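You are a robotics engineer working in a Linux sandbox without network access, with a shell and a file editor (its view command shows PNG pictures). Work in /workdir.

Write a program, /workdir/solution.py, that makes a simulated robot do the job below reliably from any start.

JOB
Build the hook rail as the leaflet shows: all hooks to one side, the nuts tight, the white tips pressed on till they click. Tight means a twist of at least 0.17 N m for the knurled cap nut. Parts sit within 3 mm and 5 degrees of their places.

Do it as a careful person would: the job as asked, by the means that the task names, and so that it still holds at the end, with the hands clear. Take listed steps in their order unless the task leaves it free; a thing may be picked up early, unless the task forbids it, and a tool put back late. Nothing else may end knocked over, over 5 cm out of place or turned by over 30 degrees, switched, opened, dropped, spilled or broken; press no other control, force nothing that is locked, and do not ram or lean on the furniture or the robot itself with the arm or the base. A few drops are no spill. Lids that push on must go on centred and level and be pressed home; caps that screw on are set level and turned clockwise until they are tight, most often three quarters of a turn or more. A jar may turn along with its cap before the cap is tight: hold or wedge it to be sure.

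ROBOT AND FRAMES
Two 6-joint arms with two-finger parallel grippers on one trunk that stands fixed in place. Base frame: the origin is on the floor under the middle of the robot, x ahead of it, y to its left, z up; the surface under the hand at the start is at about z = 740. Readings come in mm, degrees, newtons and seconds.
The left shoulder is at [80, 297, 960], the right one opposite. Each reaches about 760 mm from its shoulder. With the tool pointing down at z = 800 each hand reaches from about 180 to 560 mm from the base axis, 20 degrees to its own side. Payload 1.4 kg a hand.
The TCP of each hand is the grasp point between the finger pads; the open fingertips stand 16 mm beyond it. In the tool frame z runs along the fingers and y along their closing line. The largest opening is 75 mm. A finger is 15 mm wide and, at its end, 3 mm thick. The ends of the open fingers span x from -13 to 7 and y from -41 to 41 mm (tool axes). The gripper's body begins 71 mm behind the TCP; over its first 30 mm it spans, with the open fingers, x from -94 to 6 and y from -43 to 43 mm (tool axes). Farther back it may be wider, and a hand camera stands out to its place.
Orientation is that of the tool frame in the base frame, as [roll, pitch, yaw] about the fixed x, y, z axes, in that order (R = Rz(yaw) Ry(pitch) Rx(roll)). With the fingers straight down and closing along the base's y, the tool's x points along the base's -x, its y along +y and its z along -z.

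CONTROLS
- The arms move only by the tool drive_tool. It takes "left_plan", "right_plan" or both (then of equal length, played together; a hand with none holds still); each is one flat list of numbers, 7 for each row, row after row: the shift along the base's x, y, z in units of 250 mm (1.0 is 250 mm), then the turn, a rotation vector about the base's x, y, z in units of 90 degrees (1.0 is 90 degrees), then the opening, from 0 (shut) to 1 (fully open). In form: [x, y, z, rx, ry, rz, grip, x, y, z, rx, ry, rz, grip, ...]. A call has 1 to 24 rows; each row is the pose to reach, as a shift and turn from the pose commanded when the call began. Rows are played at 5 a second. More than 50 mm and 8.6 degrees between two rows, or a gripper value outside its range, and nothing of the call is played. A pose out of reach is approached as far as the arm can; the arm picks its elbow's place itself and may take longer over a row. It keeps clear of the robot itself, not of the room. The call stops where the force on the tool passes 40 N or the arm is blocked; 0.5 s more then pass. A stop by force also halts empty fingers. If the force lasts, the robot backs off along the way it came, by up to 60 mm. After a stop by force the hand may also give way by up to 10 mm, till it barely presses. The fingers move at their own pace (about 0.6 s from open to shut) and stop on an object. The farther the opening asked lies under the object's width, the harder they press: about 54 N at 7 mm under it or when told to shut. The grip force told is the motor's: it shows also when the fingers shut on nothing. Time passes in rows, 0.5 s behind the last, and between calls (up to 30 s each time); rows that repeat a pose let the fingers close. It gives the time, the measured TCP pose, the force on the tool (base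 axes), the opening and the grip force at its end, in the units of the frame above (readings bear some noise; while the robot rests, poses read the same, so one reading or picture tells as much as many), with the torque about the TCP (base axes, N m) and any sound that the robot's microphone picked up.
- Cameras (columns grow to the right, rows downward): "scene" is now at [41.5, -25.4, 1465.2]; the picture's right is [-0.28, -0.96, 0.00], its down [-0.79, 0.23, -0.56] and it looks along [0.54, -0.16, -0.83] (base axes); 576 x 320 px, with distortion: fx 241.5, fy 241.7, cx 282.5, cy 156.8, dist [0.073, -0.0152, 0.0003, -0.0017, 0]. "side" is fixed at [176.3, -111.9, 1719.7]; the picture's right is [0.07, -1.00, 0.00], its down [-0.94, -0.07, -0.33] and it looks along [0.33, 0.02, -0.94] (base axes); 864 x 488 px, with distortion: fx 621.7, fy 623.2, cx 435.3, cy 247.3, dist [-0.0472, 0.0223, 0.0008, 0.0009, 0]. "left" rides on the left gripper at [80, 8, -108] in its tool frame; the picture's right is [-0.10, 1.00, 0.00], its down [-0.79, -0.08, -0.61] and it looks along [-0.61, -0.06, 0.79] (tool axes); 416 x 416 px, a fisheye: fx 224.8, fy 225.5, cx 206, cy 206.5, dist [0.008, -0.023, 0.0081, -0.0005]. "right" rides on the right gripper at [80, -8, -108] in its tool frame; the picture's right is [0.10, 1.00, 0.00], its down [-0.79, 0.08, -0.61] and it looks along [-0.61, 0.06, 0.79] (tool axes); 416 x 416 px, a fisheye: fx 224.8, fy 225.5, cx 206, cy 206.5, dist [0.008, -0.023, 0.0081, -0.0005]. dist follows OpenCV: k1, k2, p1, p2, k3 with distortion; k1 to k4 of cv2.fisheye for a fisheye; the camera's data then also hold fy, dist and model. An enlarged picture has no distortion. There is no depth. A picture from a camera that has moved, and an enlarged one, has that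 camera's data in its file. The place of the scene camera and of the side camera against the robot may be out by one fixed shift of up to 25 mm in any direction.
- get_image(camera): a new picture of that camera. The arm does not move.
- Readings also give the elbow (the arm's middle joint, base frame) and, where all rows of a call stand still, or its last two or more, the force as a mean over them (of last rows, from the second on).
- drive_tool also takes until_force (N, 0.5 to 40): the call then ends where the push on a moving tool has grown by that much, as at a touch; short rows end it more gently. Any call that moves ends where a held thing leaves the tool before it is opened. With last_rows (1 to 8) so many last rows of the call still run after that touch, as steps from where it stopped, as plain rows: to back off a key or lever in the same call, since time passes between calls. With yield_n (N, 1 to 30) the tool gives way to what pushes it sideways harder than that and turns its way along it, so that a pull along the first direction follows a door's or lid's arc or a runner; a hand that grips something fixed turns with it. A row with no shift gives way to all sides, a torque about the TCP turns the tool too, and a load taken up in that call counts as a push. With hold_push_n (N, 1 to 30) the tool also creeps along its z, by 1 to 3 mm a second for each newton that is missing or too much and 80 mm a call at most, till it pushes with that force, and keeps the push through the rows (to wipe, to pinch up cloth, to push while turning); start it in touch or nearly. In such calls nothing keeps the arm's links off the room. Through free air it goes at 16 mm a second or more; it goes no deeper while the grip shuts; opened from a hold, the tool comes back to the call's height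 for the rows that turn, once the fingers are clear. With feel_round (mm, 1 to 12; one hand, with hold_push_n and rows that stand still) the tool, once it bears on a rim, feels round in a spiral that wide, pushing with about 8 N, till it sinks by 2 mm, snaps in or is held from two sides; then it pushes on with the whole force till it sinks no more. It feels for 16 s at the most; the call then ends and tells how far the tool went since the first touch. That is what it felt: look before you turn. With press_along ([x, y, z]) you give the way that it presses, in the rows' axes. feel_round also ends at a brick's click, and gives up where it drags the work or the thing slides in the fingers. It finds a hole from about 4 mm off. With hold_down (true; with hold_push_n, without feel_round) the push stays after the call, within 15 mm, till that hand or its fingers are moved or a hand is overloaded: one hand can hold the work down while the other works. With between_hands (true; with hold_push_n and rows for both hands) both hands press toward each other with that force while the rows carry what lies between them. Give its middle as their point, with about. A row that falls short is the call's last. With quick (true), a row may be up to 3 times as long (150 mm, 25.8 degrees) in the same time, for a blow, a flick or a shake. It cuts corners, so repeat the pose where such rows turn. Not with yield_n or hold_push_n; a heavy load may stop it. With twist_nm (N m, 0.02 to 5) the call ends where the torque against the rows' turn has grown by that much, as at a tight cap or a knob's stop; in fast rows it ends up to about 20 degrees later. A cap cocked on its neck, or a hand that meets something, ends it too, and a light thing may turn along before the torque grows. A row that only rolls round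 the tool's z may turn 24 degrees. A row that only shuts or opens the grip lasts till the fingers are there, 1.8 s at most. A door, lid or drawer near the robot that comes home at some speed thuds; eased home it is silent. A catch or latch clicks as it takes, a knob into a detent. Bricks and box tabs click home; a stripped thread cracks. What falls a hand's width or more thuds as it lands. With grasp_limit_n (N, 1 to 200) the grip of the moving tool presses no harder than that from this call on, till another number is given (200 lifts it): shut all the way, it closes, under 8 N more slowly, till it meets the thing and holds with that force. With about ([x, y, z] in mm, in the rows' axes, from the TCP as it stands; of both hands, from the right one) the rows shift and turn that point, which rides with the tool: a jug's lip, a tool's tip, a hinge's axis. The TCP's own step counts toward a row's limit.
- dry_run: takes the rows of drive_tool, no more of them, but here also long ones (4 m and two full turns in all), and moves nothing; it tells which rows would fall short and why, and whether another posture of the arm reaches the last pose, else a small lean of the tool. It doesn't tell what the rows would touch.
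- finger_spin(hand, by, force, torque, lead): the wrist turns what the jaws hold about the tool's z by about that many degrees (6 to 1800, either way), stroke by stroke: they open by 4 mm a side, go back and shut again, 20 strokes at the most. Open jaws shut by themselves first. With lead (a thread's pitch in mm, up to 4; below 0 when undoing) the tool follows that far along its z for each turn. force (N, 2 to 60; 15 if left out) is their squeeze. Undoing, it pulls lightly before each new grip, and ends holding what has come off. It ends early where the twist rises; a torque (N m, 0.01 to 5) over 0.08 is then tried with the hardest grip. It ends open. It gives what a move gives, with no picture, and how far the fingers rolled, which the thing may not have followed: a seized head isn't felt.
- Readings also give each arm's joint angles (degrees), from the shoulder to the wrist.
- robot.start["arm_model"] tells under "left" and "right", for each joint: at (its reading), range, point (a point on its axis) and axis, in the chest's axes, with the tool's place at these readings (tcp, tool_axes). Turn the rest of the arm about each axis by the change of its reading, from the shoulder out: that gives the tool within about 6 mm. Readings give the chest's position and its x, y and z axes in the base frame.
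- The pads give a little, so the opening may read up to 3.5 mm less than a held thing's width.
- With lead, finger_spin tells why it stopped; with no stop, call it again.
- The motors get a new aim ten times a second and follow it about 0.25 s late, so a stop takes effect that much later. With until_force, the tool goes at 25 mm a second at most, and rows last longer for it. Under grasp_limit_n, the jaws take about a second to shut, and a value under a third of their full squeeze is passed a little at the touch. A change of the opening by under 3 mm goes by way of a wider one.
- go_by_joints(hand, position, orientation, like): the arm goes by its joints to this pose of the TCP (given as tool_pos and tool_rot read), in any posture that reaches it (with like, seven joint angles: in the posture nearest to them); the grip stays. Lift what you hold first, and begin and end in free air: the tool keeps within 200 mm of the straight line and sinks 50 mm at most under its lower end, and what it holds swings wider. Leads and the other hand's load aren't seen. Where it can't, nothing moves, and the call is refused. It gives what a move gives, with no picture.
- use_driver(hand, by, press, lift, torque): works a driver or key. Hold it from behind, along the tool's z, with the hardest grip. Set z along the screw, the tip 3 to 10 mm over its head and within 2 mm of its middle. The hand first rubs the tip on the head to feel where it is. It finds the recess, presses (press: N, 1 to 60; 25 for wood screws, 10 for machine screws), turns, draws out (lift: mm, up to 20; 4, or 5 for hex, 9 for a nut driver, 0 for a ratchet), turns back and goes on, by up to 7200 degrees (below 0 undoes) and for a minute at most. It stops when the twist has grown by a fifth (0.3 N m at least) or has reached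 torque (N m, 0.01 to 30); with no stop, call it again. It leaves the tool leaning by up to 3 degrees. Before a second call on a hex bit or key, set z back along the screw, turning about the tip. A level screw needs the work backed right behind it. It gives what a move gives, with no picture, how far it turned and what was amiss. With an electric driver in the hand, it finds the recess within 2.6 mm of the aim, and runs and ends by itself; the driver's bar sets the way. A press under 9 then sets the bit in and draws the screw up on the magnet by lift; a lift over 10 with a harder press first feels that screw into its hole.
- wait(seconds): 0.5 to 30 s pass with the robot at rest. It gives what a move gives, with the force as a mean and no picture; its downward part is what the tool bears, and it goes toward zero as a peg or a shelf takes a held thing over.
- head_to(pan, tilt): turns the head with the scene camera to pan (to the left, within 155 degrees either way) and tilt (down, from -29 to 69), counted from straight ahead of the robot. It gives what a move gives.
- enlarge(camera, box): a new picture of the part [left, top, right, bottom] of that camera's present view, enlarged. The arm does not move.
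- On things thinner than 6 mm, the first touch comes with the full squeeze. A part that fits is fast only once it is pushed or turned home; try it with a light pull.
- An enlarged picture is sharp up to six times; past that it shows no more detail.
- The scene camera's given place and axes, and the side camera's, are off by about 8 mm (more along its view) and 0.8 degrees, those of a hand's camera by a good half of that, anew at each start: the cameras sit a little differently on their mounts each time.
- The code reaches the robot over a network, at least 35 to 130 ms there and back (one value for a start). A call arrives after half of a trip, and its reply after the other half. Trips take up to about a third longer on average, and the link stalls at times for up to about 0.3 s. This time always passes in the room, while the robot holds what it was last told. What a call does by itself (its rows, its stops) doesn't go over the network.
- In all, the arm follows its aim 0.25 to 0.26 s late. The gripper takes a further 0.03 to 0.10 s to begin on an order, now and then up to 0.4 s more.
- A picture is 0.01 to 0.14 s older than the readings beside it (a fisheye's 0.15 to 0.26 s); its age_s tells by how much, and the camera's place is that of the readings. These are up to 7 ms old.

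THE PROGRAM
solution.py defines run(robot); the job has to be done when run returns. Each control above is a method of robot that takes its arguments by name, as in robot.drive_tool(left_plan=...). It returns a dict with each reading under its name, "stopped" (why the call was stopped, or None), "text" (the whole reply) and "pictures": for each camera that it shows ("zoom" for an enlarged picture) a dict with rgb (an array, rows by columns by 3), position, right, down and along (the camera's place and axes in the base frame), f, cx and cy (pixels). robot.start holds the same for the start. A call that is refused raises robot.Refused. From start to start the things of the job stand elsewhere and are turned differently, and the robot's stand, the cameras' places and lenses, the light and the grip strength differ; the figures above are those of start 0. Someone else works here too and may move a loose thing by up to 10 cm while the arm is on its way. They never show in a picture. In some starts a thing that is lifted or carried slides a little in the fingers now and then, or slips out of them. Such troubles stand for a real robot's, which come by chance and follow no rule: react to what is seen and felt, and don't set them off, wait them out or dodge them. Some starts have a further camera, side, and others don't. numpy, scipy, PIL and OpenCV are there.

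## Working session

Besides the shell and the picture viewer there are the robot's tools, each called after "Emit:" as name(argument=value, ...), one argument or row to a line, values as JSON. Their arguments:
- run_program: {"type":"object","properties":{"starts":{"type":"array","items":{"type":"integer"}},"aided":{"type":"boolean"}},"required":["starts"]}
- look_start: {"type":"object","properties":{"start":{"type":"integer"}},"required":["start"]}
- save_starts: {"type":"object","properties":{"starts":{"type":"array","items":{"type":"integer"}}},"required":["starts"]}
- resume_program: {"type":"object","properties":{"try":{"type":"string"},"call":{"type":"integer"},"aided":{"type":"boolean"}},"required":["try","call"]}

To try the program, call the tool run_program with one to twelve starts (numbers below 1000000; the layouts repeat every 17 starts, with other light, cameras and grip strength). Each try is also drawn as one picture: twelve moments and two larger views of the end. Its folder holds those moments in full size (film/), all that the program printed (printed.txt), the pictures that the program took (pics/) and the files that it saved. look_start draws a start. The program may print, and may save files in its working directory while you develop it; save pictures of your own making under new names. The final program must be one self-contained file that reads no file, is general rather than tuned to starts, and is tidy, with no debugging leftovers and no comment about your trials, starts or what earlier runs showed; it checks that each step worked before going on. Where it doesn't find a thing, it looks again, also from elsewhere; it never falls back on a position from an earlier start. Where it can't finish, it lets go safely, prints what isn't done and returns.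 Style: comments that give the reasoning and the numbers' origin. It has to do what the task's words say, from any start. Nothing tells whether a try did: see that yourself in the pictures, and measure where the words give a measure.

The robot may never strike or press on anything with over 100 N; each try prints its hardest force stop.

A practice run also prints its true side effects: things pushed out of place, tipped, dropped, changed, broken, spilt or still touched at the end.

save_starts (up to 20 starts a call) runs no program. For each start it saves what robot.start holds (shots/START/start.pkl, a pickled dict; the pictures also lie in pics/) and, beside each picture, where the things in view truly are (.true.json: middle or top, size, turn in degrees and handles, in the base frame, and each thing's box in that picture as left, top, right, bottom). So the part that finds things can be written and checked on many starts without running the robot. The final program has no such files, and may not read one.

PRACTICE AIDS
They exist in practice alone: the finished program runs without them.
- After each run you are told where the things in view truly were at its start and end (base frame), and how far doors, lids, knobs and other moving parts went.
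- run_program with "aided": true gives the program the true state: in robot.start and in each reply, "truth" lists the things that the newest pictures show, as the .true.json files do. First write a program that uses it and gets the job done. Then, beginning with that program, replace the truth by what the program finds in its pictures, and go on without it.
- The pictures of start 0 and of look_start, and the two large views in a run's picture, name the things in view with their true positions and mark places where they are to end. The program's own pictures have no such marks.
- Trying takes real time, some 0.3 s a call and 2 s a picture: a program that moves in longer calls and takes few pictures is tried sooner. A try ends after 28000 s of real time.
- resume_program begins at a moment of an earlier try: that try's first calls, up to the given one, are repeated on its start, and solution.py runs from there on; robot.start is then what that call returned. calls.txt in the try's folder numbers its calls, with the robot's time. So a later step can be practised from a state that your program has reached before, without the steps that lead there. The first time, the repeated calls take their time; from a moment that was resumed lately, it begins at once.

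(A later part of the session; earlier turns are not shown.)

```bash
cd /workdir && cat src/40_arm.py
```

```text
# ---------------------------------------------------------------- one arm

class Setback(Exception):
    """A step did not work out; the caller looks again and retries."""


# What the readings get wrong, and by about how much (one standard deviation): six joint
# offsets, a shift of the base against the head camera's survey, a turn of the camera
# about the TCP, and the sag of shoulder, elbow and wrist at full lever.
ERROR_SIZES = np.array([0.7, 1, 1, 3, 2.5, 2.5] + [20, 20, 8] + [0.5] * 3 + [0.7, 0.5, 0.5])
FULL_OPENING = 75.0
ROWS, ROW_SHIFT, ROW_TURN = 24, 49.0, 8.55      # what drive_tool takes, with a little to spare


def joint_errors(q, errors):
    levers = np.sin(np.radians(np.cumsum(q[..., 1:4], -1)))
    extra = np.zeros(q.shape) + errors[:6]
    extra[..., 1:4] += levers * errors[12:15]
    return extra


class Arm:
    """Moves one hand in true coordinates; the calibration turns them into readings."""

    def __init__(self, robot, side):
        self.robot, self.side = robot, side
        model = robot.start["arm_model"][side]
        self.base = np.array([*model["point"][0][:2], model["point"][1][2]]) + robot.start["chest position"]
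        self.errors = np.zeros(len(ERROR_SIZES))
        self.note(robot.start)
        self.aim = self.read
        self.opening = FULL_OPENING
        self.lens = View(robot.start["pictures"][side])
        pos, axes = self.read
        self.mount = self.told_mount = (self.lens.pos - pos) @ axes, axes.T @ self.lens.axes
        self.sightings, self.touches = [], []
        self.load = self.hold = None              # the part in the hand, in tool axes, and its Grip

    # -- readings and calibration

    def note(self, reply):
        self.reply = reply
        get = lambda name: reply[self.side + "_" + name]
        self.read = np.array(get("tool_pos")), Rotation.from_euler("xyz", get("tool_rot"), degrees=True).as_matrix()
        self.width, self.force, self.moment = get("width"), np.array(get("wrist_force")), np.array(get("moment"))

    def true_pose(self, q, errors):
        pos, axes = forward(q + joint_errors(q, errors))
        return pos + self.base + errors[6:9], axes

    def camera_pose(self, pos, axes, errors):
        axes = axes @ from_rotvec(errors[9:12])
        return pos + axes @ self.mount[0], axes @ self.mount[1]

    def joints(self, pos, axes):
        """The joint readings that put the hand truly there."""
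        q = inverse(pos - self.base - self.errors[6:9], axes)
        return q - joint_errors(q, self.errors)

    def slack(self, pos, axes):
        """Degrees to the nearest joint limit. The elbow counts half, since the last
        degrees before it is stretched out add next to no reach."""
        q = self.joints(pos, axes)
        room = np.minimum(q - JOINT_LOW, JOINT_HIGH - q)
        return (room * [1, 1, 0.5, 1, 1, 1]).min(-1)

    def to_reading(self, pos, axes):
        q = self.joints(pos, axes)
        q[..., 2] = np.maximum(q[..., 2], FOREARM_KINK + 3)      # out of reach: the nearest posture
        (read, read_axes), (true, true_axes) = forward(q), self.true_pose(q, self.errors)
        return pos + read + self.base - true, read_axes @ np.swapaxes(true_axes, -1, -2) @ axes

    def to_true(self, pos, axes):
        return self.true_pose(inverse(pos - self.base, axes), self.errors)

    @property
    def pose(self):
        return self.to_true(*self.read)

    @property
    def goal(self):
        return self.to_true(*self.aim)

    # -- motion

    def play(self, poses, opening=None, **options):
        """Drive through these true poses, a row each; tells why the call stopped."""
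        if opening is not None:
            self.opening = float(np.clip(opening, 0, FULL_OPENING))
        way, longer = [self.aim], 3 if options.get("quick") else 1
        for end in zip(*self.to_reading(np.array([p for p, _ in poses]), np.array([a for _, a in poses]))):
            way += between(way[-1], end, ROW_SHIFT * longer, ROW_TURN * longer)
        for first in range(0, len(way) - 1, ROWS):
            pos, axes = (np.array(column) for column in zip(*way[first:first + ROWS + 1]))
            rows = np.c_[(pos[1:] - pos[0]) / 250, to_rotvec(axes[1:] @ axes[0].T) / 90,
                         np.full(len(pos) - 1, self.opening / FULL_OPENING)]
            self.note(self.robot.drive_tool(**{self.side + "_plan": rows.ravel().tolist()}, **options))
            self.aim, stopped = (pos[-1], axes[-1]), self.reply["stopped"]
            if stopped:
                # After a touch the aim stays on the rows' line; after other stops it is the reading.
                along = np.linspace(pos[:-1], pos[1:], 20, axis=1).reshape(-1, 3)
                nearest = norm(along - self.read[0]).argmin()
                self.aim = (along[nearest], axes[nearest // 20 + 1]) if "row's line" in stopped else self.read
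                if "asked" not in stopped: log("STOP", self.side, stopped, self.pose[0], self.force)
                return stopped
        return None

    def line(self, pos, axes=None, step=30.0, origin=None):
        """Poses along the straight way to there, from the present aim if no origin is given."""
        origin = origin or self.goal
        return between(origin, (pos, origin[1] if axes is None else axes), step, 7.0)

    def arc(self, origin, target, step=35.0):
        """Poses that swing round the pan axis: reach and roll then change evenly,
        so that no joint meets its end between two poses that are in reach."""
        ends = []
        for pos, axes in (origin, target):
            yaw, roll, pitch = Rotation.from_matrix(axes @ DOWN).as_euler("ZXY", degrees=True)
            bearing = heading(pos - self.base)
            ends.append([bearing, norm((pos - self.base)[:2]), pos[2], wrap(yaw - bearing), -pitch, roll])
        start, change = np.array(ends[0]), np.subtract(ends[1], ends[0])
        length = norm(change[:3] * [np.radians(max(ends[0][1], ends[1][1])), 1, 1])
        swing = norm(np.array([change[0] + change[3], change[4], change[5]]))
        count = int(np.ceil(max(length / step, swing / 7.0))) + 2
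        speed = np.minimum(np.minimum(np.arange(count), np.arange(count)[::-1]) * 0.4 + 0.35, 1.0)
        bearing, out, z, yaw, tilt, roll = (start + np.outer(np.cumsum(speed) / speed.sum(), change)).T
        points = self.base * [1, 1, 0] + flat(bearing) * out[:, None] + UP * z[:, None]
        return list(zip(points, attitude(bearing + yaw, tilt, roll)))

    def move(self, pos, axes=None, step=30.0, **options):
        return self.play(self.line(pos, axes, step), **options)

    def settle(self, pos, axes):
        """Come to rest there. Friction and gear play leave the hand up to 2 mm behind,
        half of it unseen by the readings; a dying spiral leaves it within 0.4 mm."""
        spiral = [(pos + flat(120.0 * k) * 4.5 * 0.79 ** k, turn(2, (-0.79) ** k) @ axes) for k in range(10)]
        if self.play(self.line(pos, axes) + spiral + [(pos, axes)]):
            raise Setback("the %s hand was stopped on its way" % self.side)
        # What is left is partly chance, and partly sag or a wrong idea of the robot's aim.
        miss, swing = self.read[0] - self.aim[0], to_rotvec(self.read[1] @ self.aim[1].T)
        share = 0.3 if norm(miss) < 3 and norm(swing) < 1 else 0.9
        self.aim = self.aim[0] + share * miss, from_rotvec(share * swing) @ self.aim[1]
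        log("  settle", miss, swing)

    def lower(self, depth, force=5):
        """Straight down by at most `depth`, until something is touched."""
        return self.move(self.goal[0] - depth * UP, step=4.0, until_force=force)

    def grip(self, opening, **options):
        self.play([self.goal], opening=opening, **options)

    # -- its camera

    def place(self, view):
        """Give a hand camera's picture the true pose of its camera."""
        if view.joints is None:
            axes = view.axes @ self.told_mount[1].T
            view.joints = inverse(view.pos - axes @ self.told_mount[0] - self.base, axes)
        view.tool = self.true_pose(view.joints, self.errors)
        view.pos, view.axes = self.camera_pose(*view.tool, self.errors)
        return view

    def wide_view(self):
        return self.place(View(self.robot.get_image(camera=self.side)["pictures"][self.side]))

    def close_view(self, points, margin):
        """An enlarged picture of these points and that many mm around them."""
        self.lens.pos, self.lens.axes = self.camera_pose(*self.pose, self.errors)
        around = margin * np.array([[1, 0, 0], [-1, 0, 0], [0, 1, 0], [0, -1, 0]]) @ self.lens.axes.T
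        box = self.lens.box((np.atleast_2d(points)[:, None] + around).reshape(-1, 3), self.lens.size[0] / 6)
        return self.place(View(self.robot.enlarge(camera=self.side, box=box)["pictures"]["zoom"]))

    def fingers_in(self, view):
        return Thing("fingers", *view.tool, fingers(self.width, 80))

    def sees(self, point, cover=()):
        """Whether the point is in the camera's field, with neither hand nor these things before it."""
        self.lens.pos, self.lens.axes = self.camera_pose(*self.pose, self.errors)
        ray = np.linspace(point, self.lens.pos, 80)
        hand = Thing("fingers", *self.pose, fingers(self.width, 87) + [block((-94, 6), (-43, 43), (-101, -71))])
        return (self.lens.shows(self.lens.pixels(point), 18)
                and all(thing.gap(ray).min() > 5 for thing in [hand, *cover]))

    def find_fingers(self):
        """The camera sits up to 10 mm off its told place; the open fingertips tell the true one."""
        ends = np.array([[7, -40, 6], [7, 40, 6]])
        view = self.close_view(self.pose[0] + ends @ self.pose[1].T, 22)
        guess = Thing("fingers", *view.tool, fingers(FULL_OPENING, 22))
        nearer = unit(view.pos - guess.pos)
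        found = max((search(view, guess.at(guess.pos + mm * nearer), 14, grain=0.5, level=False)
                     for mm in range(-12, 13, 3)), key=lambda trial: trial.match)
        found = refine([view], found, [4, 4, 4, 0.4, 0.4, 0.4], prior=guess)
        log("fingers", self.side, (found.pos - guess.pos) @ guess.axes, found.match)
        views = [self.close_view(found.world(end), 20) for end in ends]
        found = refine(views, found, [4, 4, 4, 0.4, 0.4, 0.4], prior=guess)
        log("fingers", self.side, (found.pos - guess.pos) @ guess.axes, to_rotvec(guess.axes.T @ found.axes), found.match)
        show(views[0], [found], "fingers")
        show(views[1], [found], "fingers")
        if found.match > 0.3:
            self.mount = (view.pos - found.pos) @ found.axes, found.axes.T @ view.axes
        return found.match > 0.3

    def sight(self, view, point, spot, doubt):
        """Remember that the view shows this spot of the plate at that point, to within `doubt` degrees."""
        self.sightings.append((view.joints, (point - view.pos) @ view.axes, spot, doubt))

    def touch_table(self):
        """Feel for the table with the fingertips, from 12 mm over it."""
        if self.lower(24):
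            self.touches.append(inverse(self.read[0] - self.base, self.read[1]))
        log("table", self.pose[0], self.force)
        self.move(self.goal[0] + 30 * UP)

    def calibrate(self, plate, play):
        """Find the errors with which all sightings agree, and the plate's pose, which may
        differ by about `play` mm from the given one. A single picture tells a direction
        well and a distance badly, hence the twentyfold doubt along the line of sight."""
        joints, seen, spots, doubts = (np.array(column) for column in zip(*self.sightings))
        rays, count = unit(seen), len(ERROR_SIZES)
        moved = lambda x: plate.at(plate.pos + play * x[:3] * [1, 1, 0.2], turn(2, play / 5 * x[3]) @ plate.axes)

        def misses(x):
            errors = x[:count] * ERROR_SIZES
            pos, axes = self.camera_pose(*self.true_pose(joints, errors), errors)
            miss = np.einsum("ni,nij->nj", moved(x[count:]).world(spots) - pos, axes) - seen
            miss = (miss - 0.95 * (miss * rays).sum(1)[:, None] * rays) / (np.radians(doubts) * norm(seen))[:, None]
            pos, axes = self.true_pose(np.reshape(self.touches, (-1, 6)), errors)
            over_table = pos[:, 2] + (axes[:, 2] @ PAD.T).min(1) - TABLE
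            return np.r_[(miss / (1 + (norm(miss)[:, None] / 3) ** 2) ** 0.25).ravel(), over_table / 0.5, x]

        fit = least_squares(misses, np.r_[self.errors / ERROR_SIZES, np.zeros(4)])
        self.errors = fit.x[:count] * ERROR_SIZES
        self.fit = fit
        return moved(fit.x[count:])

    # -- room for the hand

    @functools.cache
    def shape(self, opening):
        """The hand's solids in tool axes, from the task's figures and side views of it."""
        roots = [Hull([(x, side * (opening / 2 + y), FINGERTIP - back)
                       for back, far, thick in ((25, -27, 7.5), (70, -75, 22), (87, -94, 22))
                       for x in (7, far) for y in (0, thick)]) for side in (-1, 1)]
        corners = np.array([(x, y, z) for x in (-14, 14) for y in (-14, 14) for z in (-26, 2)])
        camera = Hull(corners @ self.told_mount[1].T + self.told_mount[0])
        strut, body = block((-20, 80), (-15, 15), (-125, -111)), block((-94, 8), (-45, 45), (-101, -71))
        return fingers(opening, 25) + roots + [camera, strut, body, block((-76, -12), (-32, 32), (-200, -101))]

    def clearance(self, poses, opening, things, load=None):
        """The least gap in mm that hand and load leave to these things at these poses."""
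        pos, axes = np.array([p for p, _ in poses]), np.array([a for _, a in poses])
        hand = Thing("hand", (0, 0, 0), solids=self.shape(opening))
        points = np.concatenate([solid.corners for solid in hand.solids] + ([load.skin] if load else []))
        points = pos[:, None] + points @ axes.transpose(0, 2, 1)
        # The motor of the wrist's yaw stands 100 mm forward of the wrist and doesn't roll with the hand.
        q = self.joints(pos, axes)
        forward_axis = (turn(2, q[:, 0]) @ turn(1, q[:, 1:4].sum(1) - 180))[:, :, 0]
        motor = pos - axes @ WRIST_TO_TCP + 75 * forward_axis
        gaps = [1e3]
        for thing in things:
            if thing.gap(pos).min() > 300:
                continue
            skin = thing.skin[None] - pos[:, None]
            near = (skin @ axes)[norm(skin) < 230]
            gaps += [thing.gap(points).min(), thing.gap(motor).min() - 42, hand.gap(near).min(initial=1e3)]
        return min(gaps)
```

```bash
cd /workdir && cat src/50_plan.py
```

```text
# ---------------------------------------------------------------- choosing a grip

# Where a part is held: its width between the pads, and how far over its foot the
# fingertips end (on a hook's hub clear of the saddle, on the bar a little under it).
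HOLDS = {"spacer": (20, 3), "nut": (22, 5), "tip": (15, 3), "hook": (20, 10), "prong": (7, 24), "bar": (30, -3),
         "lying spacer": (20, 2.5), "lying nut": (22, 3), "lying tip": (15, 2.5),
         "spacer ends": (16, 2.5), "nut ends": (22, 3), "tip ends": (16, 2.5),
         "left-lying hook": (38, 15.5), "right-lying hook": (38, 15.5),
         "upturned nut": (22, 8), "upturned tip": (15, 4), "upturned hook": (21.5, 6)}
SIDE_ROOM = 7.0                      # between an open finger and the part
TILTS = (0, 5, 10, -10, 15, 20, -20, 25, 30, -30, 35, 40, -40, -42, 44, 48)
HOVER = 45.0                         # how far a hand draws back from its work
MARGINS = (2.5, 1.3, 0.3)            # between the hand and other things: as a rule, and at a pinch


class Grip:
    """The tool's pose in a part's frame. Tilting the hand about its closing line adds up
    to 200 mm of reach and leaves the pads flat on the part's upright sides."""

    def __init__(self, hold, tilt, turned=0.0, roll=0.0):
        self.hold, self.tilt, self.turned, self.roll = hold, tilt, turned, roll
        self.width, low = HOLDS[hold]
        self.opening = self.width + 2 * SIDE_ROOM
        self.axes = attitude(turned, tilt, roll)
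        askew = abs(wrap(turned, 180)) * (hold == "hook")
        if hold == "hook" and not askew:         # a tilted pad's corner fits into the saddle's notch
            low -= 0.09 * abs(tilt)
        # The pad's lowest 4 mm go over the part's middle; beside that they would squeeze it out.
        pad = PAD @ self.axes.T
        lowest = pad[:, 2].min()
        self.pinch = PRONG * (hold == "prong") + UP * (low + 3)
        self.pos = (self.pinch - pad[pad[:, 2] < lowest + 4].mean(0)) * [1, 1, 0] + UP * (low - lowest)
        self.cost = 2 * abs(tilt) + 4 * abs(roll) + 60 * (hold == "prong") + askew

    def on(self, part):
        return part.world(self.pos), part.axes @ self.axes


def grips(kind, tilts=TILTS, any_way=False):
    """The ways to hold a part, the best first. With `any_way`, also those that serve only to move it."""
    if kind in ROUND:
        found = [Grip(kind, tilt) for tilt in tilts]
    elif kind == "bar":      # across its middle, where it hangs level
        found = [Grip(kind, tilt, turned, roll) for tilt in range(-30, 21, 5) for turned in (-90, 90)
                 for roll in (0, -4, 4, -8, 8, -12, 12, -16, 16)]
    else:
        found = [Grip(kind, tilt, turned) for tilt in tilts for turned in (0, 180)]
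    if kind == "hook":       # the fingers have to pass either side of its arm
        found += [Grip(kind, tilt, side + askew) for tilt in tilts if abs(tilt) <= 20
                  for side in (0, 180) for askew in (-15, 15, -30, 30)]
        found += [Grip("prong", tilt, turned) for tilt in tilts for turned in range(0, 360, 15) if any_way]
    if kind.startswith("lying") and any_way:
        found += [Grip(kind.split()[-1] + " ends", tilt, turned) for tilt in tilts for turned in (-90, 90)]
    return sorted(found, key=lambda grip: grip.cost)


def turning_over(kind):
    """How far to turn a fallen part about its closing line, and the grips that allow it. The table
    leaves the hand 48 degrees each way. 75 bring a part well past its tipping point, 96 a hook off its back."""
    swing, pairs = (96, [(48, -48)]) if kind == "upturned hook" else (75, [(45, -30), (40, -35), (35, -40)])
    found = [Grip(kind, tilt, turned) for pair in pairs for tilt, turned in zip(pair, (180, 0))]
    return turn(1, -swing), found


def drawn_back(pose, distance):
    """Straight up, and a little back for a tilted hand, which has less reach higher up."""
    pos, axes = pose
    return pos + distance * (UP - 0.3 * axes[..., 2] * [1, 1, 0]), axes


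class Workplace:
    """Where everything is, and how a hand gets about between it."""

    def __init__(self):
        self.plate = self.leaflet = self.stand = self.map = None
        self.loose = []          # parts on the table, the bar among them
        self.fitted = []         # parts on the rail
        self.blocks = []
        self.margin = MARGINS[0]

    def on_plate(self, thing):
        return thing.carried_by(self.plate.pos, self.plate.axes)

    def move_plate(self, plate):
        own = [part.seen_from(self.plate.pos, self.plate.axes) for part in self.fitted]
        self.plate = plate
        self.fitted = [self.on_plate(part) for part in own]

    def wanted(self, kind):
        """How many parts of this kind the rail still lacks."""
        return (1 if kind == "bar" else len(STUD_PLACES)) - sum(part.kind == kind for part in self.fitted)

    def things(self, but=None):
        things = [self.plate, self.leaflet, self.stand] + self.fitted + self.loose + self.blocks
        return [thing for thing in things if thing is not None and thing is not but]

    def has_room(self, arm, grip, place, but):
        """Whether the open hand fits round a part at that place, and on its way in."""
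        pose, things = grip.on(place), self.things(but)
        if place.kind == "hook":
            things.append(Thing("rest", place.pos, place.axes, HOOK_ARM if grip.hold == "hook" else HOOK_BODY))
        heights = [(pose[0] + solid.corners @ pose[1].T)[:, 2].min() - TABLE for solid in arm.shape(grip.opening)]
        way_in = [drawn_back(pose, mm) for mm in (0, 15, HOVER)]
        # The first two solids are the fingers' ends. The board's place is the least well known.
        return (min(heights[:2]) > 1.5 and min(heights[2:]) > 4
                and arm.clearance(way_in, grip.opening, things) > self.margin
                and arm.clearance(way_in, grip.opening, [self.stand]) > 5 * self.margin)

    def best_place(self, arm, grip, places, but, limit=np.inf):
        """Of these (cost, place) pairs the cheapest that this grip can serve, with its cost.
        A round part that stands upright is given the yaw that suits the hand."""
        model = places[0][1]
        swings = turn(2, np.arange(-180, 180, 10) if model.kind in ROUND and model.axes[2, 2] > 0.9 else [0])
        extra = np.repeat([cost for cost, _ in places], len(swings))
        pos = np.repeat([place.pos for _, place in places], len(swings), 0)
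        axes = np.concatenate([swings @ place.axes for _, place in places])
        pose = pos + axes @ grip.pos, axes @ grip.axes
        slack = np.minimum(arm.slack(*pose), arm.slack(*drawn_back(pose, HOVER)))
        aslant = np.abs(wrap(heading(pose[1][..., 1]) - 90 - heading(pos - arm.base)))
        costs = extra + 0.1 * aslant + 150 / np.maximum(slack, 1)
        for i in np.argsort(costs)[:400]:
            if slack[i] > 2 * self.margin and costs[i] < limit:
                place = model.at(pos[i], axes[i])
                if self.has_room(arm, grip, place, but):
                    return costs[i], place
        return np.inf, None

    def transfer(self, arm, part, targets, choices):
        """The best of these grips with which the arm can move the part to one of the
        (cost, place) targets: the grip and the part's poses before and after, or None."""
        best_cost, best = np.inf, None
        for grip in choices:
            if grip.cost >= best_cost or not targets:
                break
            taking, start = self.best_place(arm, grip, [(grip.cost, part)], part, best_cost)
            if start:
                leaving, end = self.best_place(arm, grip, targets, part, best_cost - taking)
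                if end:
                    best_cost, best = taking + leaving, (grip, start, end)
        return best

    def open_table(self, but=None):
        """Points all over the table, and how much room there is round each."""
        x, y = np.meshgrid(np.arange(260.0, 640, 20), np.arange(-660.0, 400, 20))
        points = np.c_[x.ravel(), y.ravel(), np.full(x.size, TABLE)]
        gaps = [thing.gap(points + 5 * UP) for thing in self.things(but)]
        return points, np.min([self.map.bare(points) + 10] + gaps, 0)

    def free_spots(self, part, right, lean=np.eye(3)):
        """(cost, place) pairs on the table where the part, leaning like that, lies well for
        the right hand. The more room the better; a hook is wanted as it will sit, and a
        fallen part with its top toward the arm, which can then tilt it up."""
        points, room = self.open_table(but=part)
        others, leaning = self.things(but=part), part.at((0, 0, 0), lean)
        points = points - UP * leaning.skin[:, 2].min() * (lean[2, 2] < 1)
        reach = norm((points - right.base)[:, :2])
        costs = np.maximum(70 - room, 0) + 0.15 * np.maximum(np.abs(reach - 350) - 50, 0)
        costs += 0.03 * (norm(points - part.pos) + norm(points - self.plate.pos))
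        chosen, spots = [], []
        for i in np.argsort(costs):
            if room[i] > 32 and 200 < reach[i] < 480 and all(norm(points[i] - points[k]) > 35 for k in chosen):
                chosen.append(i)
                wanted = self.plate.yaw + 180 if part.kind == "hook" else heading(right.base - points[i])
                for swing in (0,) if part.kind in ROUND and lean[2, 2] == 1 else range(-180, 180, 20):
                    spot = part.at(points[i], turn(2, wanted + swing) @ lean)
                    # A hook that tips over needs its whole length.
                    shape = spot.skin if lean[2, 2] == 1 or part.sort != "hook" else points[i] + circle(50, 0, 8)[:, :3]
                    if (min(thing.gap(shape).min() for thing in others if thing.gap(points[i]) < 100 or thing is self.plate) > 12
                            and self.map.bare(shape * [1, 1, 0] + TABLE * UP).min() > 10):
                        spots.append((costs[i] + abs(swing) * (1 if lean[2, 2] == 1 else 0.1), spot))
        return spots

    def vantage(self, arm, point, height, aside):
        """Two poses, that far to either side, from which the open hand looks down on this
        point of the table from about that high; None if there are none."""
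        things = self.things()
        ways = itertools.product(TILTS, range(-90, 91, 30), (0, 40, 80))
        for tilt, swing, ahead in sorted(ways, key=lambda way: abs(way[0]) + abs(way[1]) / 2 + way[2] / 4):
            axes = attitude(heading(point - arm.base) + swing, tilt)
            pos = point - (height + FINGERTIP) * axes[:, 2] - ahead * axes[:, 0]
            poses = [(pos + mm * axes[:, 1], axes) for mm in (aside, -aside)]
            sight = np.linspace(point + 15 * UP, pos + axes @ arm.mount[0], 30)
            if (min(arm.slack(*pose) for pose in poses) > 4 and pos[2] > TABLE + 55
                    and arm.clearance(poses, FULL_OPENING, things) > 15
                    and all(thing.gap(sight).min() > 8 for thing in (self.stand, self.leaflet) if thing)):
                return poses
        return None

    def route(self, arm, target):
        """Poses from the hand's aim to the target: up, clear of the board, across and down."""
        def in_the_open(pose, height, pull):
            pos, axes = drawn_back(pose, max(TABLE + height - pose[0][2], 0))
            inward = unit((arm.base - pos) * [1, 1, 0])
            above = next((pos + mm * inward for mm in range(0, 200, 10) if arm.slack(pos + mm * inward, axes) > 4), pos)
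            pos = above + inward * min(pull, max(norm((above - arm.base)[:2]) - 380, 0))
            near_board = abs(pos[1]) < 520 and pos[2] < 1000
            return (above, axes), (np.r_[max(pos[0], 300), pos[1:]] if near_board else pos, axes)

        things, routes = self.things(), []
        for height, pull in ((70, 0), (115, 0), (115, 70), (170, 70), (170, 200), (280, 200)):
            corners = [arm.goal, *in_the_open(arm.goal, height, pull), *in_the_open(target, height, pull)[::-1], target]
            poses = []
            for leg, (origin, end) in enumerate(zip(corners, corners[1:])):
                if leg == 2:
                    poses += arm.arc(origin, end)
                elif norm(end[0] - origin[0]) > 1:
                    poses += arm.line(*end, step=25.0, origin=origin)
            slack = min(arm.slack(*pose) for pose in poses)
            routes.append((min(arm.clearance(poses[:-1], arm.opening, things, arm.load), 10 + 10 * slack), poses))
            if routes[-1][0] > 10:
                break
        return max(routes, key=lambda route: route[0])[1]
```

```bash
cd /workdir && cat src/60_job.py
```

```text
# ---------------------------------------------------------------- finding and fetching

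# Hand poses for the calibration: stud, yaw against the arm's own direction, tilt, and the
# TCP's height over the stud. They differ in each wrist joint, to tell the errors apart.
TEST_POSES = dict(right=[(2, 0, 0, 90), (3, 0, 0, 35), (3, 70, 5, 45), (2, -60, 5, 45), (1, 0, 30, 40),
                         (0, 0, 22, 35), (2, 0, -10, 40)],
                  left=[(0, 0, 15, 110), (0, 35, 25, 50), (0, -20, 35, 40)])
# Where the fingertips feel for the table: bearing and distance from the arm's base, and tilt.
TOUCH_SPOTS = dict(right=[(45, 430, 0), (20, 230, 0), (-30, 400, 0), (-15, 570, 35)],
                   left=[(-15, 430, 0), (-35, 280, 0), (-5, 550, 35)])
TRAIL = 1.3                  # how far over its aim a hand ends that comes down
STUD_SPOT = 50.0 * UP        # in the stud's bright thread, which is what a fit goes by


class Hands(Workplace):
    """Finds things with the cameras, takes them up and sets them down."""

    def __init__(self, robot):
        super().__init__()
        self.robot = robot
        self.right, self.left = Arm(robot, "right"), Arm(robot, "left")
        self.head_error = None

    def travel(self, arm, target, opening=None):
        if arm.play(self.route(arm, target), opening=opening):
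            raise Setback("the %s hand was stopped on its way" % arm.side)

    def park(self, arm):
        """Out to its own side, clear of the other arm and of the head camera's view."""
        outward = 85.0 * np.sign(arm.base[1])
        target = arm.base * [1, 1, 0] + flat(outward) * 260 + UP * 1020, attitude(outward)
        if norm(arm.goal[0] - target[0]) > 60:
            arm.play(self.route(arm, target) if self.plate else arm.arc(arm.goal, target))

    def survey(self):
        """Map the table with the head camera."""
        self.park(self.left)
        self.park(self.right)
        self.robot.head_to(pan=-12, tilt=60)          # the middle of the tiles
        lens = View(self.robot.get_image(camera="scene")["pictures"]["scene"])
        boxes = [lens.box(np.array([(x, y, z) for x in xs for y in ys for z in (TABLE, TABLE + 20)]), 96)
                 for xs in TILE_XS for ys in TILE_YS]
        tiles = [View(self.robot.enlarge(camera="scene", box=box)["pictures"]["zoom"]) for box in boxes]
        if self.head_error is None:
            plate = Survey(tiles).strip("plate", 62, TABLE)
            if plate is None:
                raise Setback("the wall plate is not in sight")
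            self.head_error = plate.pos[2] - TABLE
        for tile in tiles:
            tile.pos = tile.pos - UP * self.head_error
        self.map = Survey(tiles)
        level = lambda thing, height: thing.at(self.map.ground(self.map.view.pixels(thing.pos), height))
        if self.plate:
            found = self.map.follow(self.plate, self.fitted)
            log("follow", found.pos - self.plate.pos, found.yaw - self.plate.yaw, found.match)
            self.move_plate(found.at(np.r_[found.pos[:2], self.plate.pos[2]]))
        else:
            self.plate = level(self.map.strip("plate", 62, TABLE), TABLE)
            self.stand = self.map.stand()
        self.leaflet = self.map.leaflet() or self.leaflet
        bar = self.wanted("bar") and self.map.strip("bar", 33, BAR_LIES)
        self.loose = [level(bar, BAR_LIES)] if bar else []
        if bar and not self.blocks:
            rest = [block((-26, 26), (y - 8, y + 8), (-14, 0)) for y in (-85, 85)] + [block((-9, 9), (-85, 85), (-14, -9))]
            self.blocks = [Thing("rest", self.loose[0].pos, bar.axes, rest)]
        self.loose += self.map.parts(self.things())
        # A nut that mirrors a lamp can pass for a tip; the numbers tell.
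        tips = sorted((part for part in self.loose if part.kind == "tip"), key=lambda part: part.light)
        for part in tips[:max(len(tips) - self.wanted("tip"), 0)]:
            if sum(other.kind == "nut" for other in self.loose) < self.wanted("nut"):
                self.loose[self.loose.index(part)] = Thing("nut", part.pos)
        log("survey", self.right.reply["time_s"], " ".join("%s %.0f %.0f," % (p.kind, *p.pos[:2]) for p in sorted(self.loose, key=lambda p: p.kind)), self.plate.pos)
        show(self.map.view, self.things(but=self.stand), "map")

    def look(self, arm, thing, reach, spread, turns=(0,), but=None, level=True, cover=()):
        """Find the thing in an enlarged picture, within `reach` mm of where it is expected."""
        view = arm.close_view(thing.skin, reach + 4)
        cover = [arm.fingers_in(view), *cover] + [other for other in self.things(but) if other.kind not in ("plate", "stand")
                                                  and other.gap(np.array([thing.pos, view.pos])).min() < 120]
        found = best_fit(view, thing, reach, spread, turns, cover, level)
        show(view, [found], thing.kind, cover)
        return found

    def calibrate(self, arm):
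        """Look at the studs from several sides, and work out from that where the hand truly is."""
        play = 8.0 if arm is self.right else 0.5
        surveyed, arm.sightings, arm.touches = self.plate, [], []
        if arm is self.left:
            arm.errors[6:9] = self.right.errors[6:9]
        # The black fingertips show best against bare wood, which there is beside the plate.
        for bearing in (-25, -50, 0):
            pose = arm.base * [1, 1, 0] + flat(bearing) * 280 + UP * (TABLE + 170), attitude(bearing)
            self.travel(arm, pose, opening=FULL_OPENING)
            if arm.find_fingers():
                break
        for number, (index, yaw, tilt, height) in enumerate(TEST_POSES[arm.side]):
            pos = self.plate.world(STUD_PLACES[index]) + UP * (STUD_TOP + height)
            outward = unit((pos - arm.base) * [1, 1, 0])
            axes = attitude(heading(outward) + yaw, tilt)
            poses = [(pos - mm * outward, axes) for mm in range(60 * (number == 0), 300, 10)]
            pose = next((pose for pose in poses if arm.slack(*pose) > 12
                         and arm.clearance([pose], FULL_OPENING, self.things()) > 15), None)
            if pose is None:
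                continue
            self.travel(arm, pose, opening=FULL_OPENING)
            arm.settle(*pose)
            if number == 0:
                # The studs are all alike, so first the plate's ends have to tell which is which.
                view = arm.wide_view()
                rough = search(view, self.plate, 70, range(-6, 7, 2), grain=1.5, step=3, cover=[arm.fingers_in(view)])
                show(view, [rough], "plate")
                for spot in STUD_PLACES[[0, 3]] + STUD_SPOT:
                    arm.sight(view, rough.world(spot), spot, 1.5)
                self.move_plate(arm.calibrate(surveyed, play))
            for place in STUD_PLACES:
                stud = Thing("stud", self.plate.world(place))
                if arm.sees(stud.world(STUD_SPOT)):
                    found = self.look(arm, stud, 14, [3, 3, 1, 2, 2, 0])
                    if found.match > 0.35:
                        arm.sight(found.view, found.world(STUD_SPOT), place + STUD_SPOT, 0.12)
            self.move_plate(arm.calibrate(surveyed, play))
        # The studs stand in one line and leave open how the table leans about it.
        points, room = self.open_table()
        for bearing, reach, tilt in TOUCH_SPOTS[arm.side]:
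            costs = norm((points - arm.base - flat(bearing) * reach)[:, :2]) + 5 * np.maximum(50 - room, 0)
            for point in points[np.argsort(costs)[:30]]:
                pose = point + UP * (FINGERTIP + 12), attitude(heading(point - arm.base), tilt)
                if (arm.slack(*drawn_back(pose, 30)) > 5
                        and arm.clearance([(pose[0] - 12 * UP, pose[1])], 10, self.things()) > 20):
                    self.travel(arm, pose, opening=10)
                    arm.touch_table()
                    break
        self.move_plate(arm.calibrate(surveyed, play))
        log("cal", arm.errors, self.plate.pos, norm(arm.fit.fun[:3 * len(arm.sightings)].reshape(-1, 3)), arm.fit.fun[3 * len(arm.sightings):][:len(arm.touches)])

    def sight_part(self, arm, part, reach, spread, turns=0, **options):
        """Like look, for any part; the bar is too long for one picture."""
        if part.kind == "bar":
            return self.look_along(arm, part, reach, spread[:5] + [1.0], **options)
        if part.kind == "hook":
            return self.look(arm, part, reach, spread[:5] + [3], range(-turns, turns + 1, 2), **options)
        return self.look(arm, part, reach, spread, **options)

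    def look_along(self, arm, thing, reach, spread, but=None, level=True, cover=()):
        """Find the bar or the plate from pictures of each hole or stud in sight."""
        rise = STUD_SPOT if thing.kind == "plate" else 6 * UP
        spots = [spot for spot in thing.world(STUD_PLACES + rise) if arm.sees(spot, cover)]
        if not spots:
            return thing.at(thing.pos)
        views = [arm.close_view(spot, reach + 20) for spot in sorted(spots, key=lambda s: norm(s - arm.lens.pos))]
        cover = [arm.fingers_in(views[0]), *cover]
        rough = search(views[0], thing, reach, grain=0.5, cover=cover, level=level)
        # The nearest picture places one spot; the others turn the thing about that spot:
        # on the table about the upright, in the hand about the closing line.
        pivot = rough.pos + min(spots, key=lambda s: norm(s - arm.lens.pos)) - thing.pos
        swings = from_rotvec(np.outer(np.arange(-6, 6.1, 0.5), UP / 2 if level else thing.axes[:, 0]))
        trials = [rough.at(pivot + swing @ (rough.pos - pivot), swing @ rough.axes) for swing in swings]
        if thing.kind == "bar" and len(views) > 1:
            rough = max(trials, key=lambda trial: sum(search(view, trial, 0.8, cover=cover, level=False).match
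                                                      for view in views[1:]))
        found = refine(views, refine(views, rough, spread, cover=cover), spread, cover=cover, prior=thing)
        found.view = views[0]
        for view in views:
            show(view, [found], thing.kind, cover)
        return found

    def take(self, arm, grip, part, known):
        """Pick up the part, which the survey knows as `known`."""
        # Two looks from 45 mm apart tell how far away it is.
        pos, axes = drawn_back(grip.on(part), HOVER)
        sides = [(pos + mm * unit(axes[:, 1] * [1, 1, 0]), axes) for mm in (45, -45, 30, -30, 0)]
        first = next((pose for pose in sides if arm.slack(*pose) > 3 and arm.clearance(
            [pose, ((pos + pose[0]) / 2, axes)], grip.opening, self.things()) > 10), sides[-1])
        self.travel(arm, first, opening=grip.opening)
        fits, height = [], part.pos[2]
        for reach, play, turns in ((18, 3, 10), (5, 2, 2)):
            if fits:
                arm.move(*drawn_back(grip.on(part), HOVER))
            arm.settle(*(drawn_back(grip.on(part), 24) if fits else first))
            fits.append(self.sight_part(arm, part, reach, [play, play, 1.5, 0, 0, 0], turns, but=known))
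            was, part = part, fits[-1] if part.kind == "bar" else crossing(fits, height)
            log("look", part.kind, fits[-1].pos - was.pos, part.pos - was.pos, wrap(part.yaw - was.yaw), fits[-1].match)
            if fits[-1].match < 0.3:
                raise Setback("a %s is not where it was" % part.kind)
        pos, axes = grip.on(part)
        if arm.play(arm.line(pos + 12 * UP, axes, 6.0) + arm.line(pos - TRAIL * UP, axes, 4.0, (pos + 12 * UP, axes)),
                    until_force=12):
            if arm.pose[0][2] > pos[2] + 3.5:
                raise Setback("the fingers met something beside a %s" % part.kind)
            arm.move(arm.goal[0] + 2.5 * UP)
        arm.grip(0)
        log("shut", arm.width, arm.force, arm.pose[0] - pos)
        if abs(arm.width + PAD_GIVE - grip.width) > 3.2:
            raise Setback("the fingers missed a %s" % part.kind)
        load = part.seen_from(*arm.pose)
        # The pads centre it between them.
        load.pos[1] -= load.world(PRONG * (grip.hold == "prong") + UP * (HOLDS[grip.hold][1] + 3))[1]
        arm.load, arm.hold = load.at(load.pos, grip.axes.T), grip
        self.loose.remove(known)
        arm.play(arm.line(pos + 12 * UP, step=5.0) + arm.line(*drawn_back((pos, axes), HOVER), 15.0, (pos + 12 * UP, axes)))
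        self.check_load(arm)

    def check_load(self, arm):
        """Look how the load lies in the hand now; it may have slid."""
        load = arm.load
        if arm.width < 3:
            raise Setback("a %s has slipped out of the hand" % load.kind)
        found = self.sight_part(arm, load.carried_by(*arm.pose), 6, [1, 1, 1, 2, 2, 0], 6, level=False)
        new = found.seen_from(*found.view.tool)
        log("held", arm.width, new.pos - load.pos, to_rotvec(new.axes @ load.axes.T), found.match)
        if found.match < 0.3:
            raise Setback("a %s does not lie in the hand as it should" % load.kind)
        arm.load = new
        return found

    def release(self, arm, opening):
        arm.grip(opening)
        arm.load = None
        pos, axes = arm.goal
        arm.play(arm.line(pos + 22 * UP, step=8.0) + [drawn_back((pos, axes), HOVER)])

    def set_down(self, arm, spot, look=True):
        self.travel(arm, drawn_back(holding(arm.load, spot), HOVER))
        if look:
            self.check_load(arm)
        pos, axes = holding(arm.load, spot)
        arm.move(pos + 8 * UP, axes, step=15.0)
        log("set down", bool(arm.lower(16)), arm.load.carried_by(*arm.pose).pos - spot.pos)
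        left = arm.load.carried_by(*arm.pose)
        self.loose.append(left.at(np.r_[left.pos[:2], spot.pos[2]], turn(2, left.yaw)))
        self.release(arm, arm.hold.opening)
        return self.loose[-1]


def holding(load, place):
    """The hand's pose that brings its load to this place."""
    axes = place.axes @ load.axes.T
    return place.pos - axes @ load.pos, axes
```

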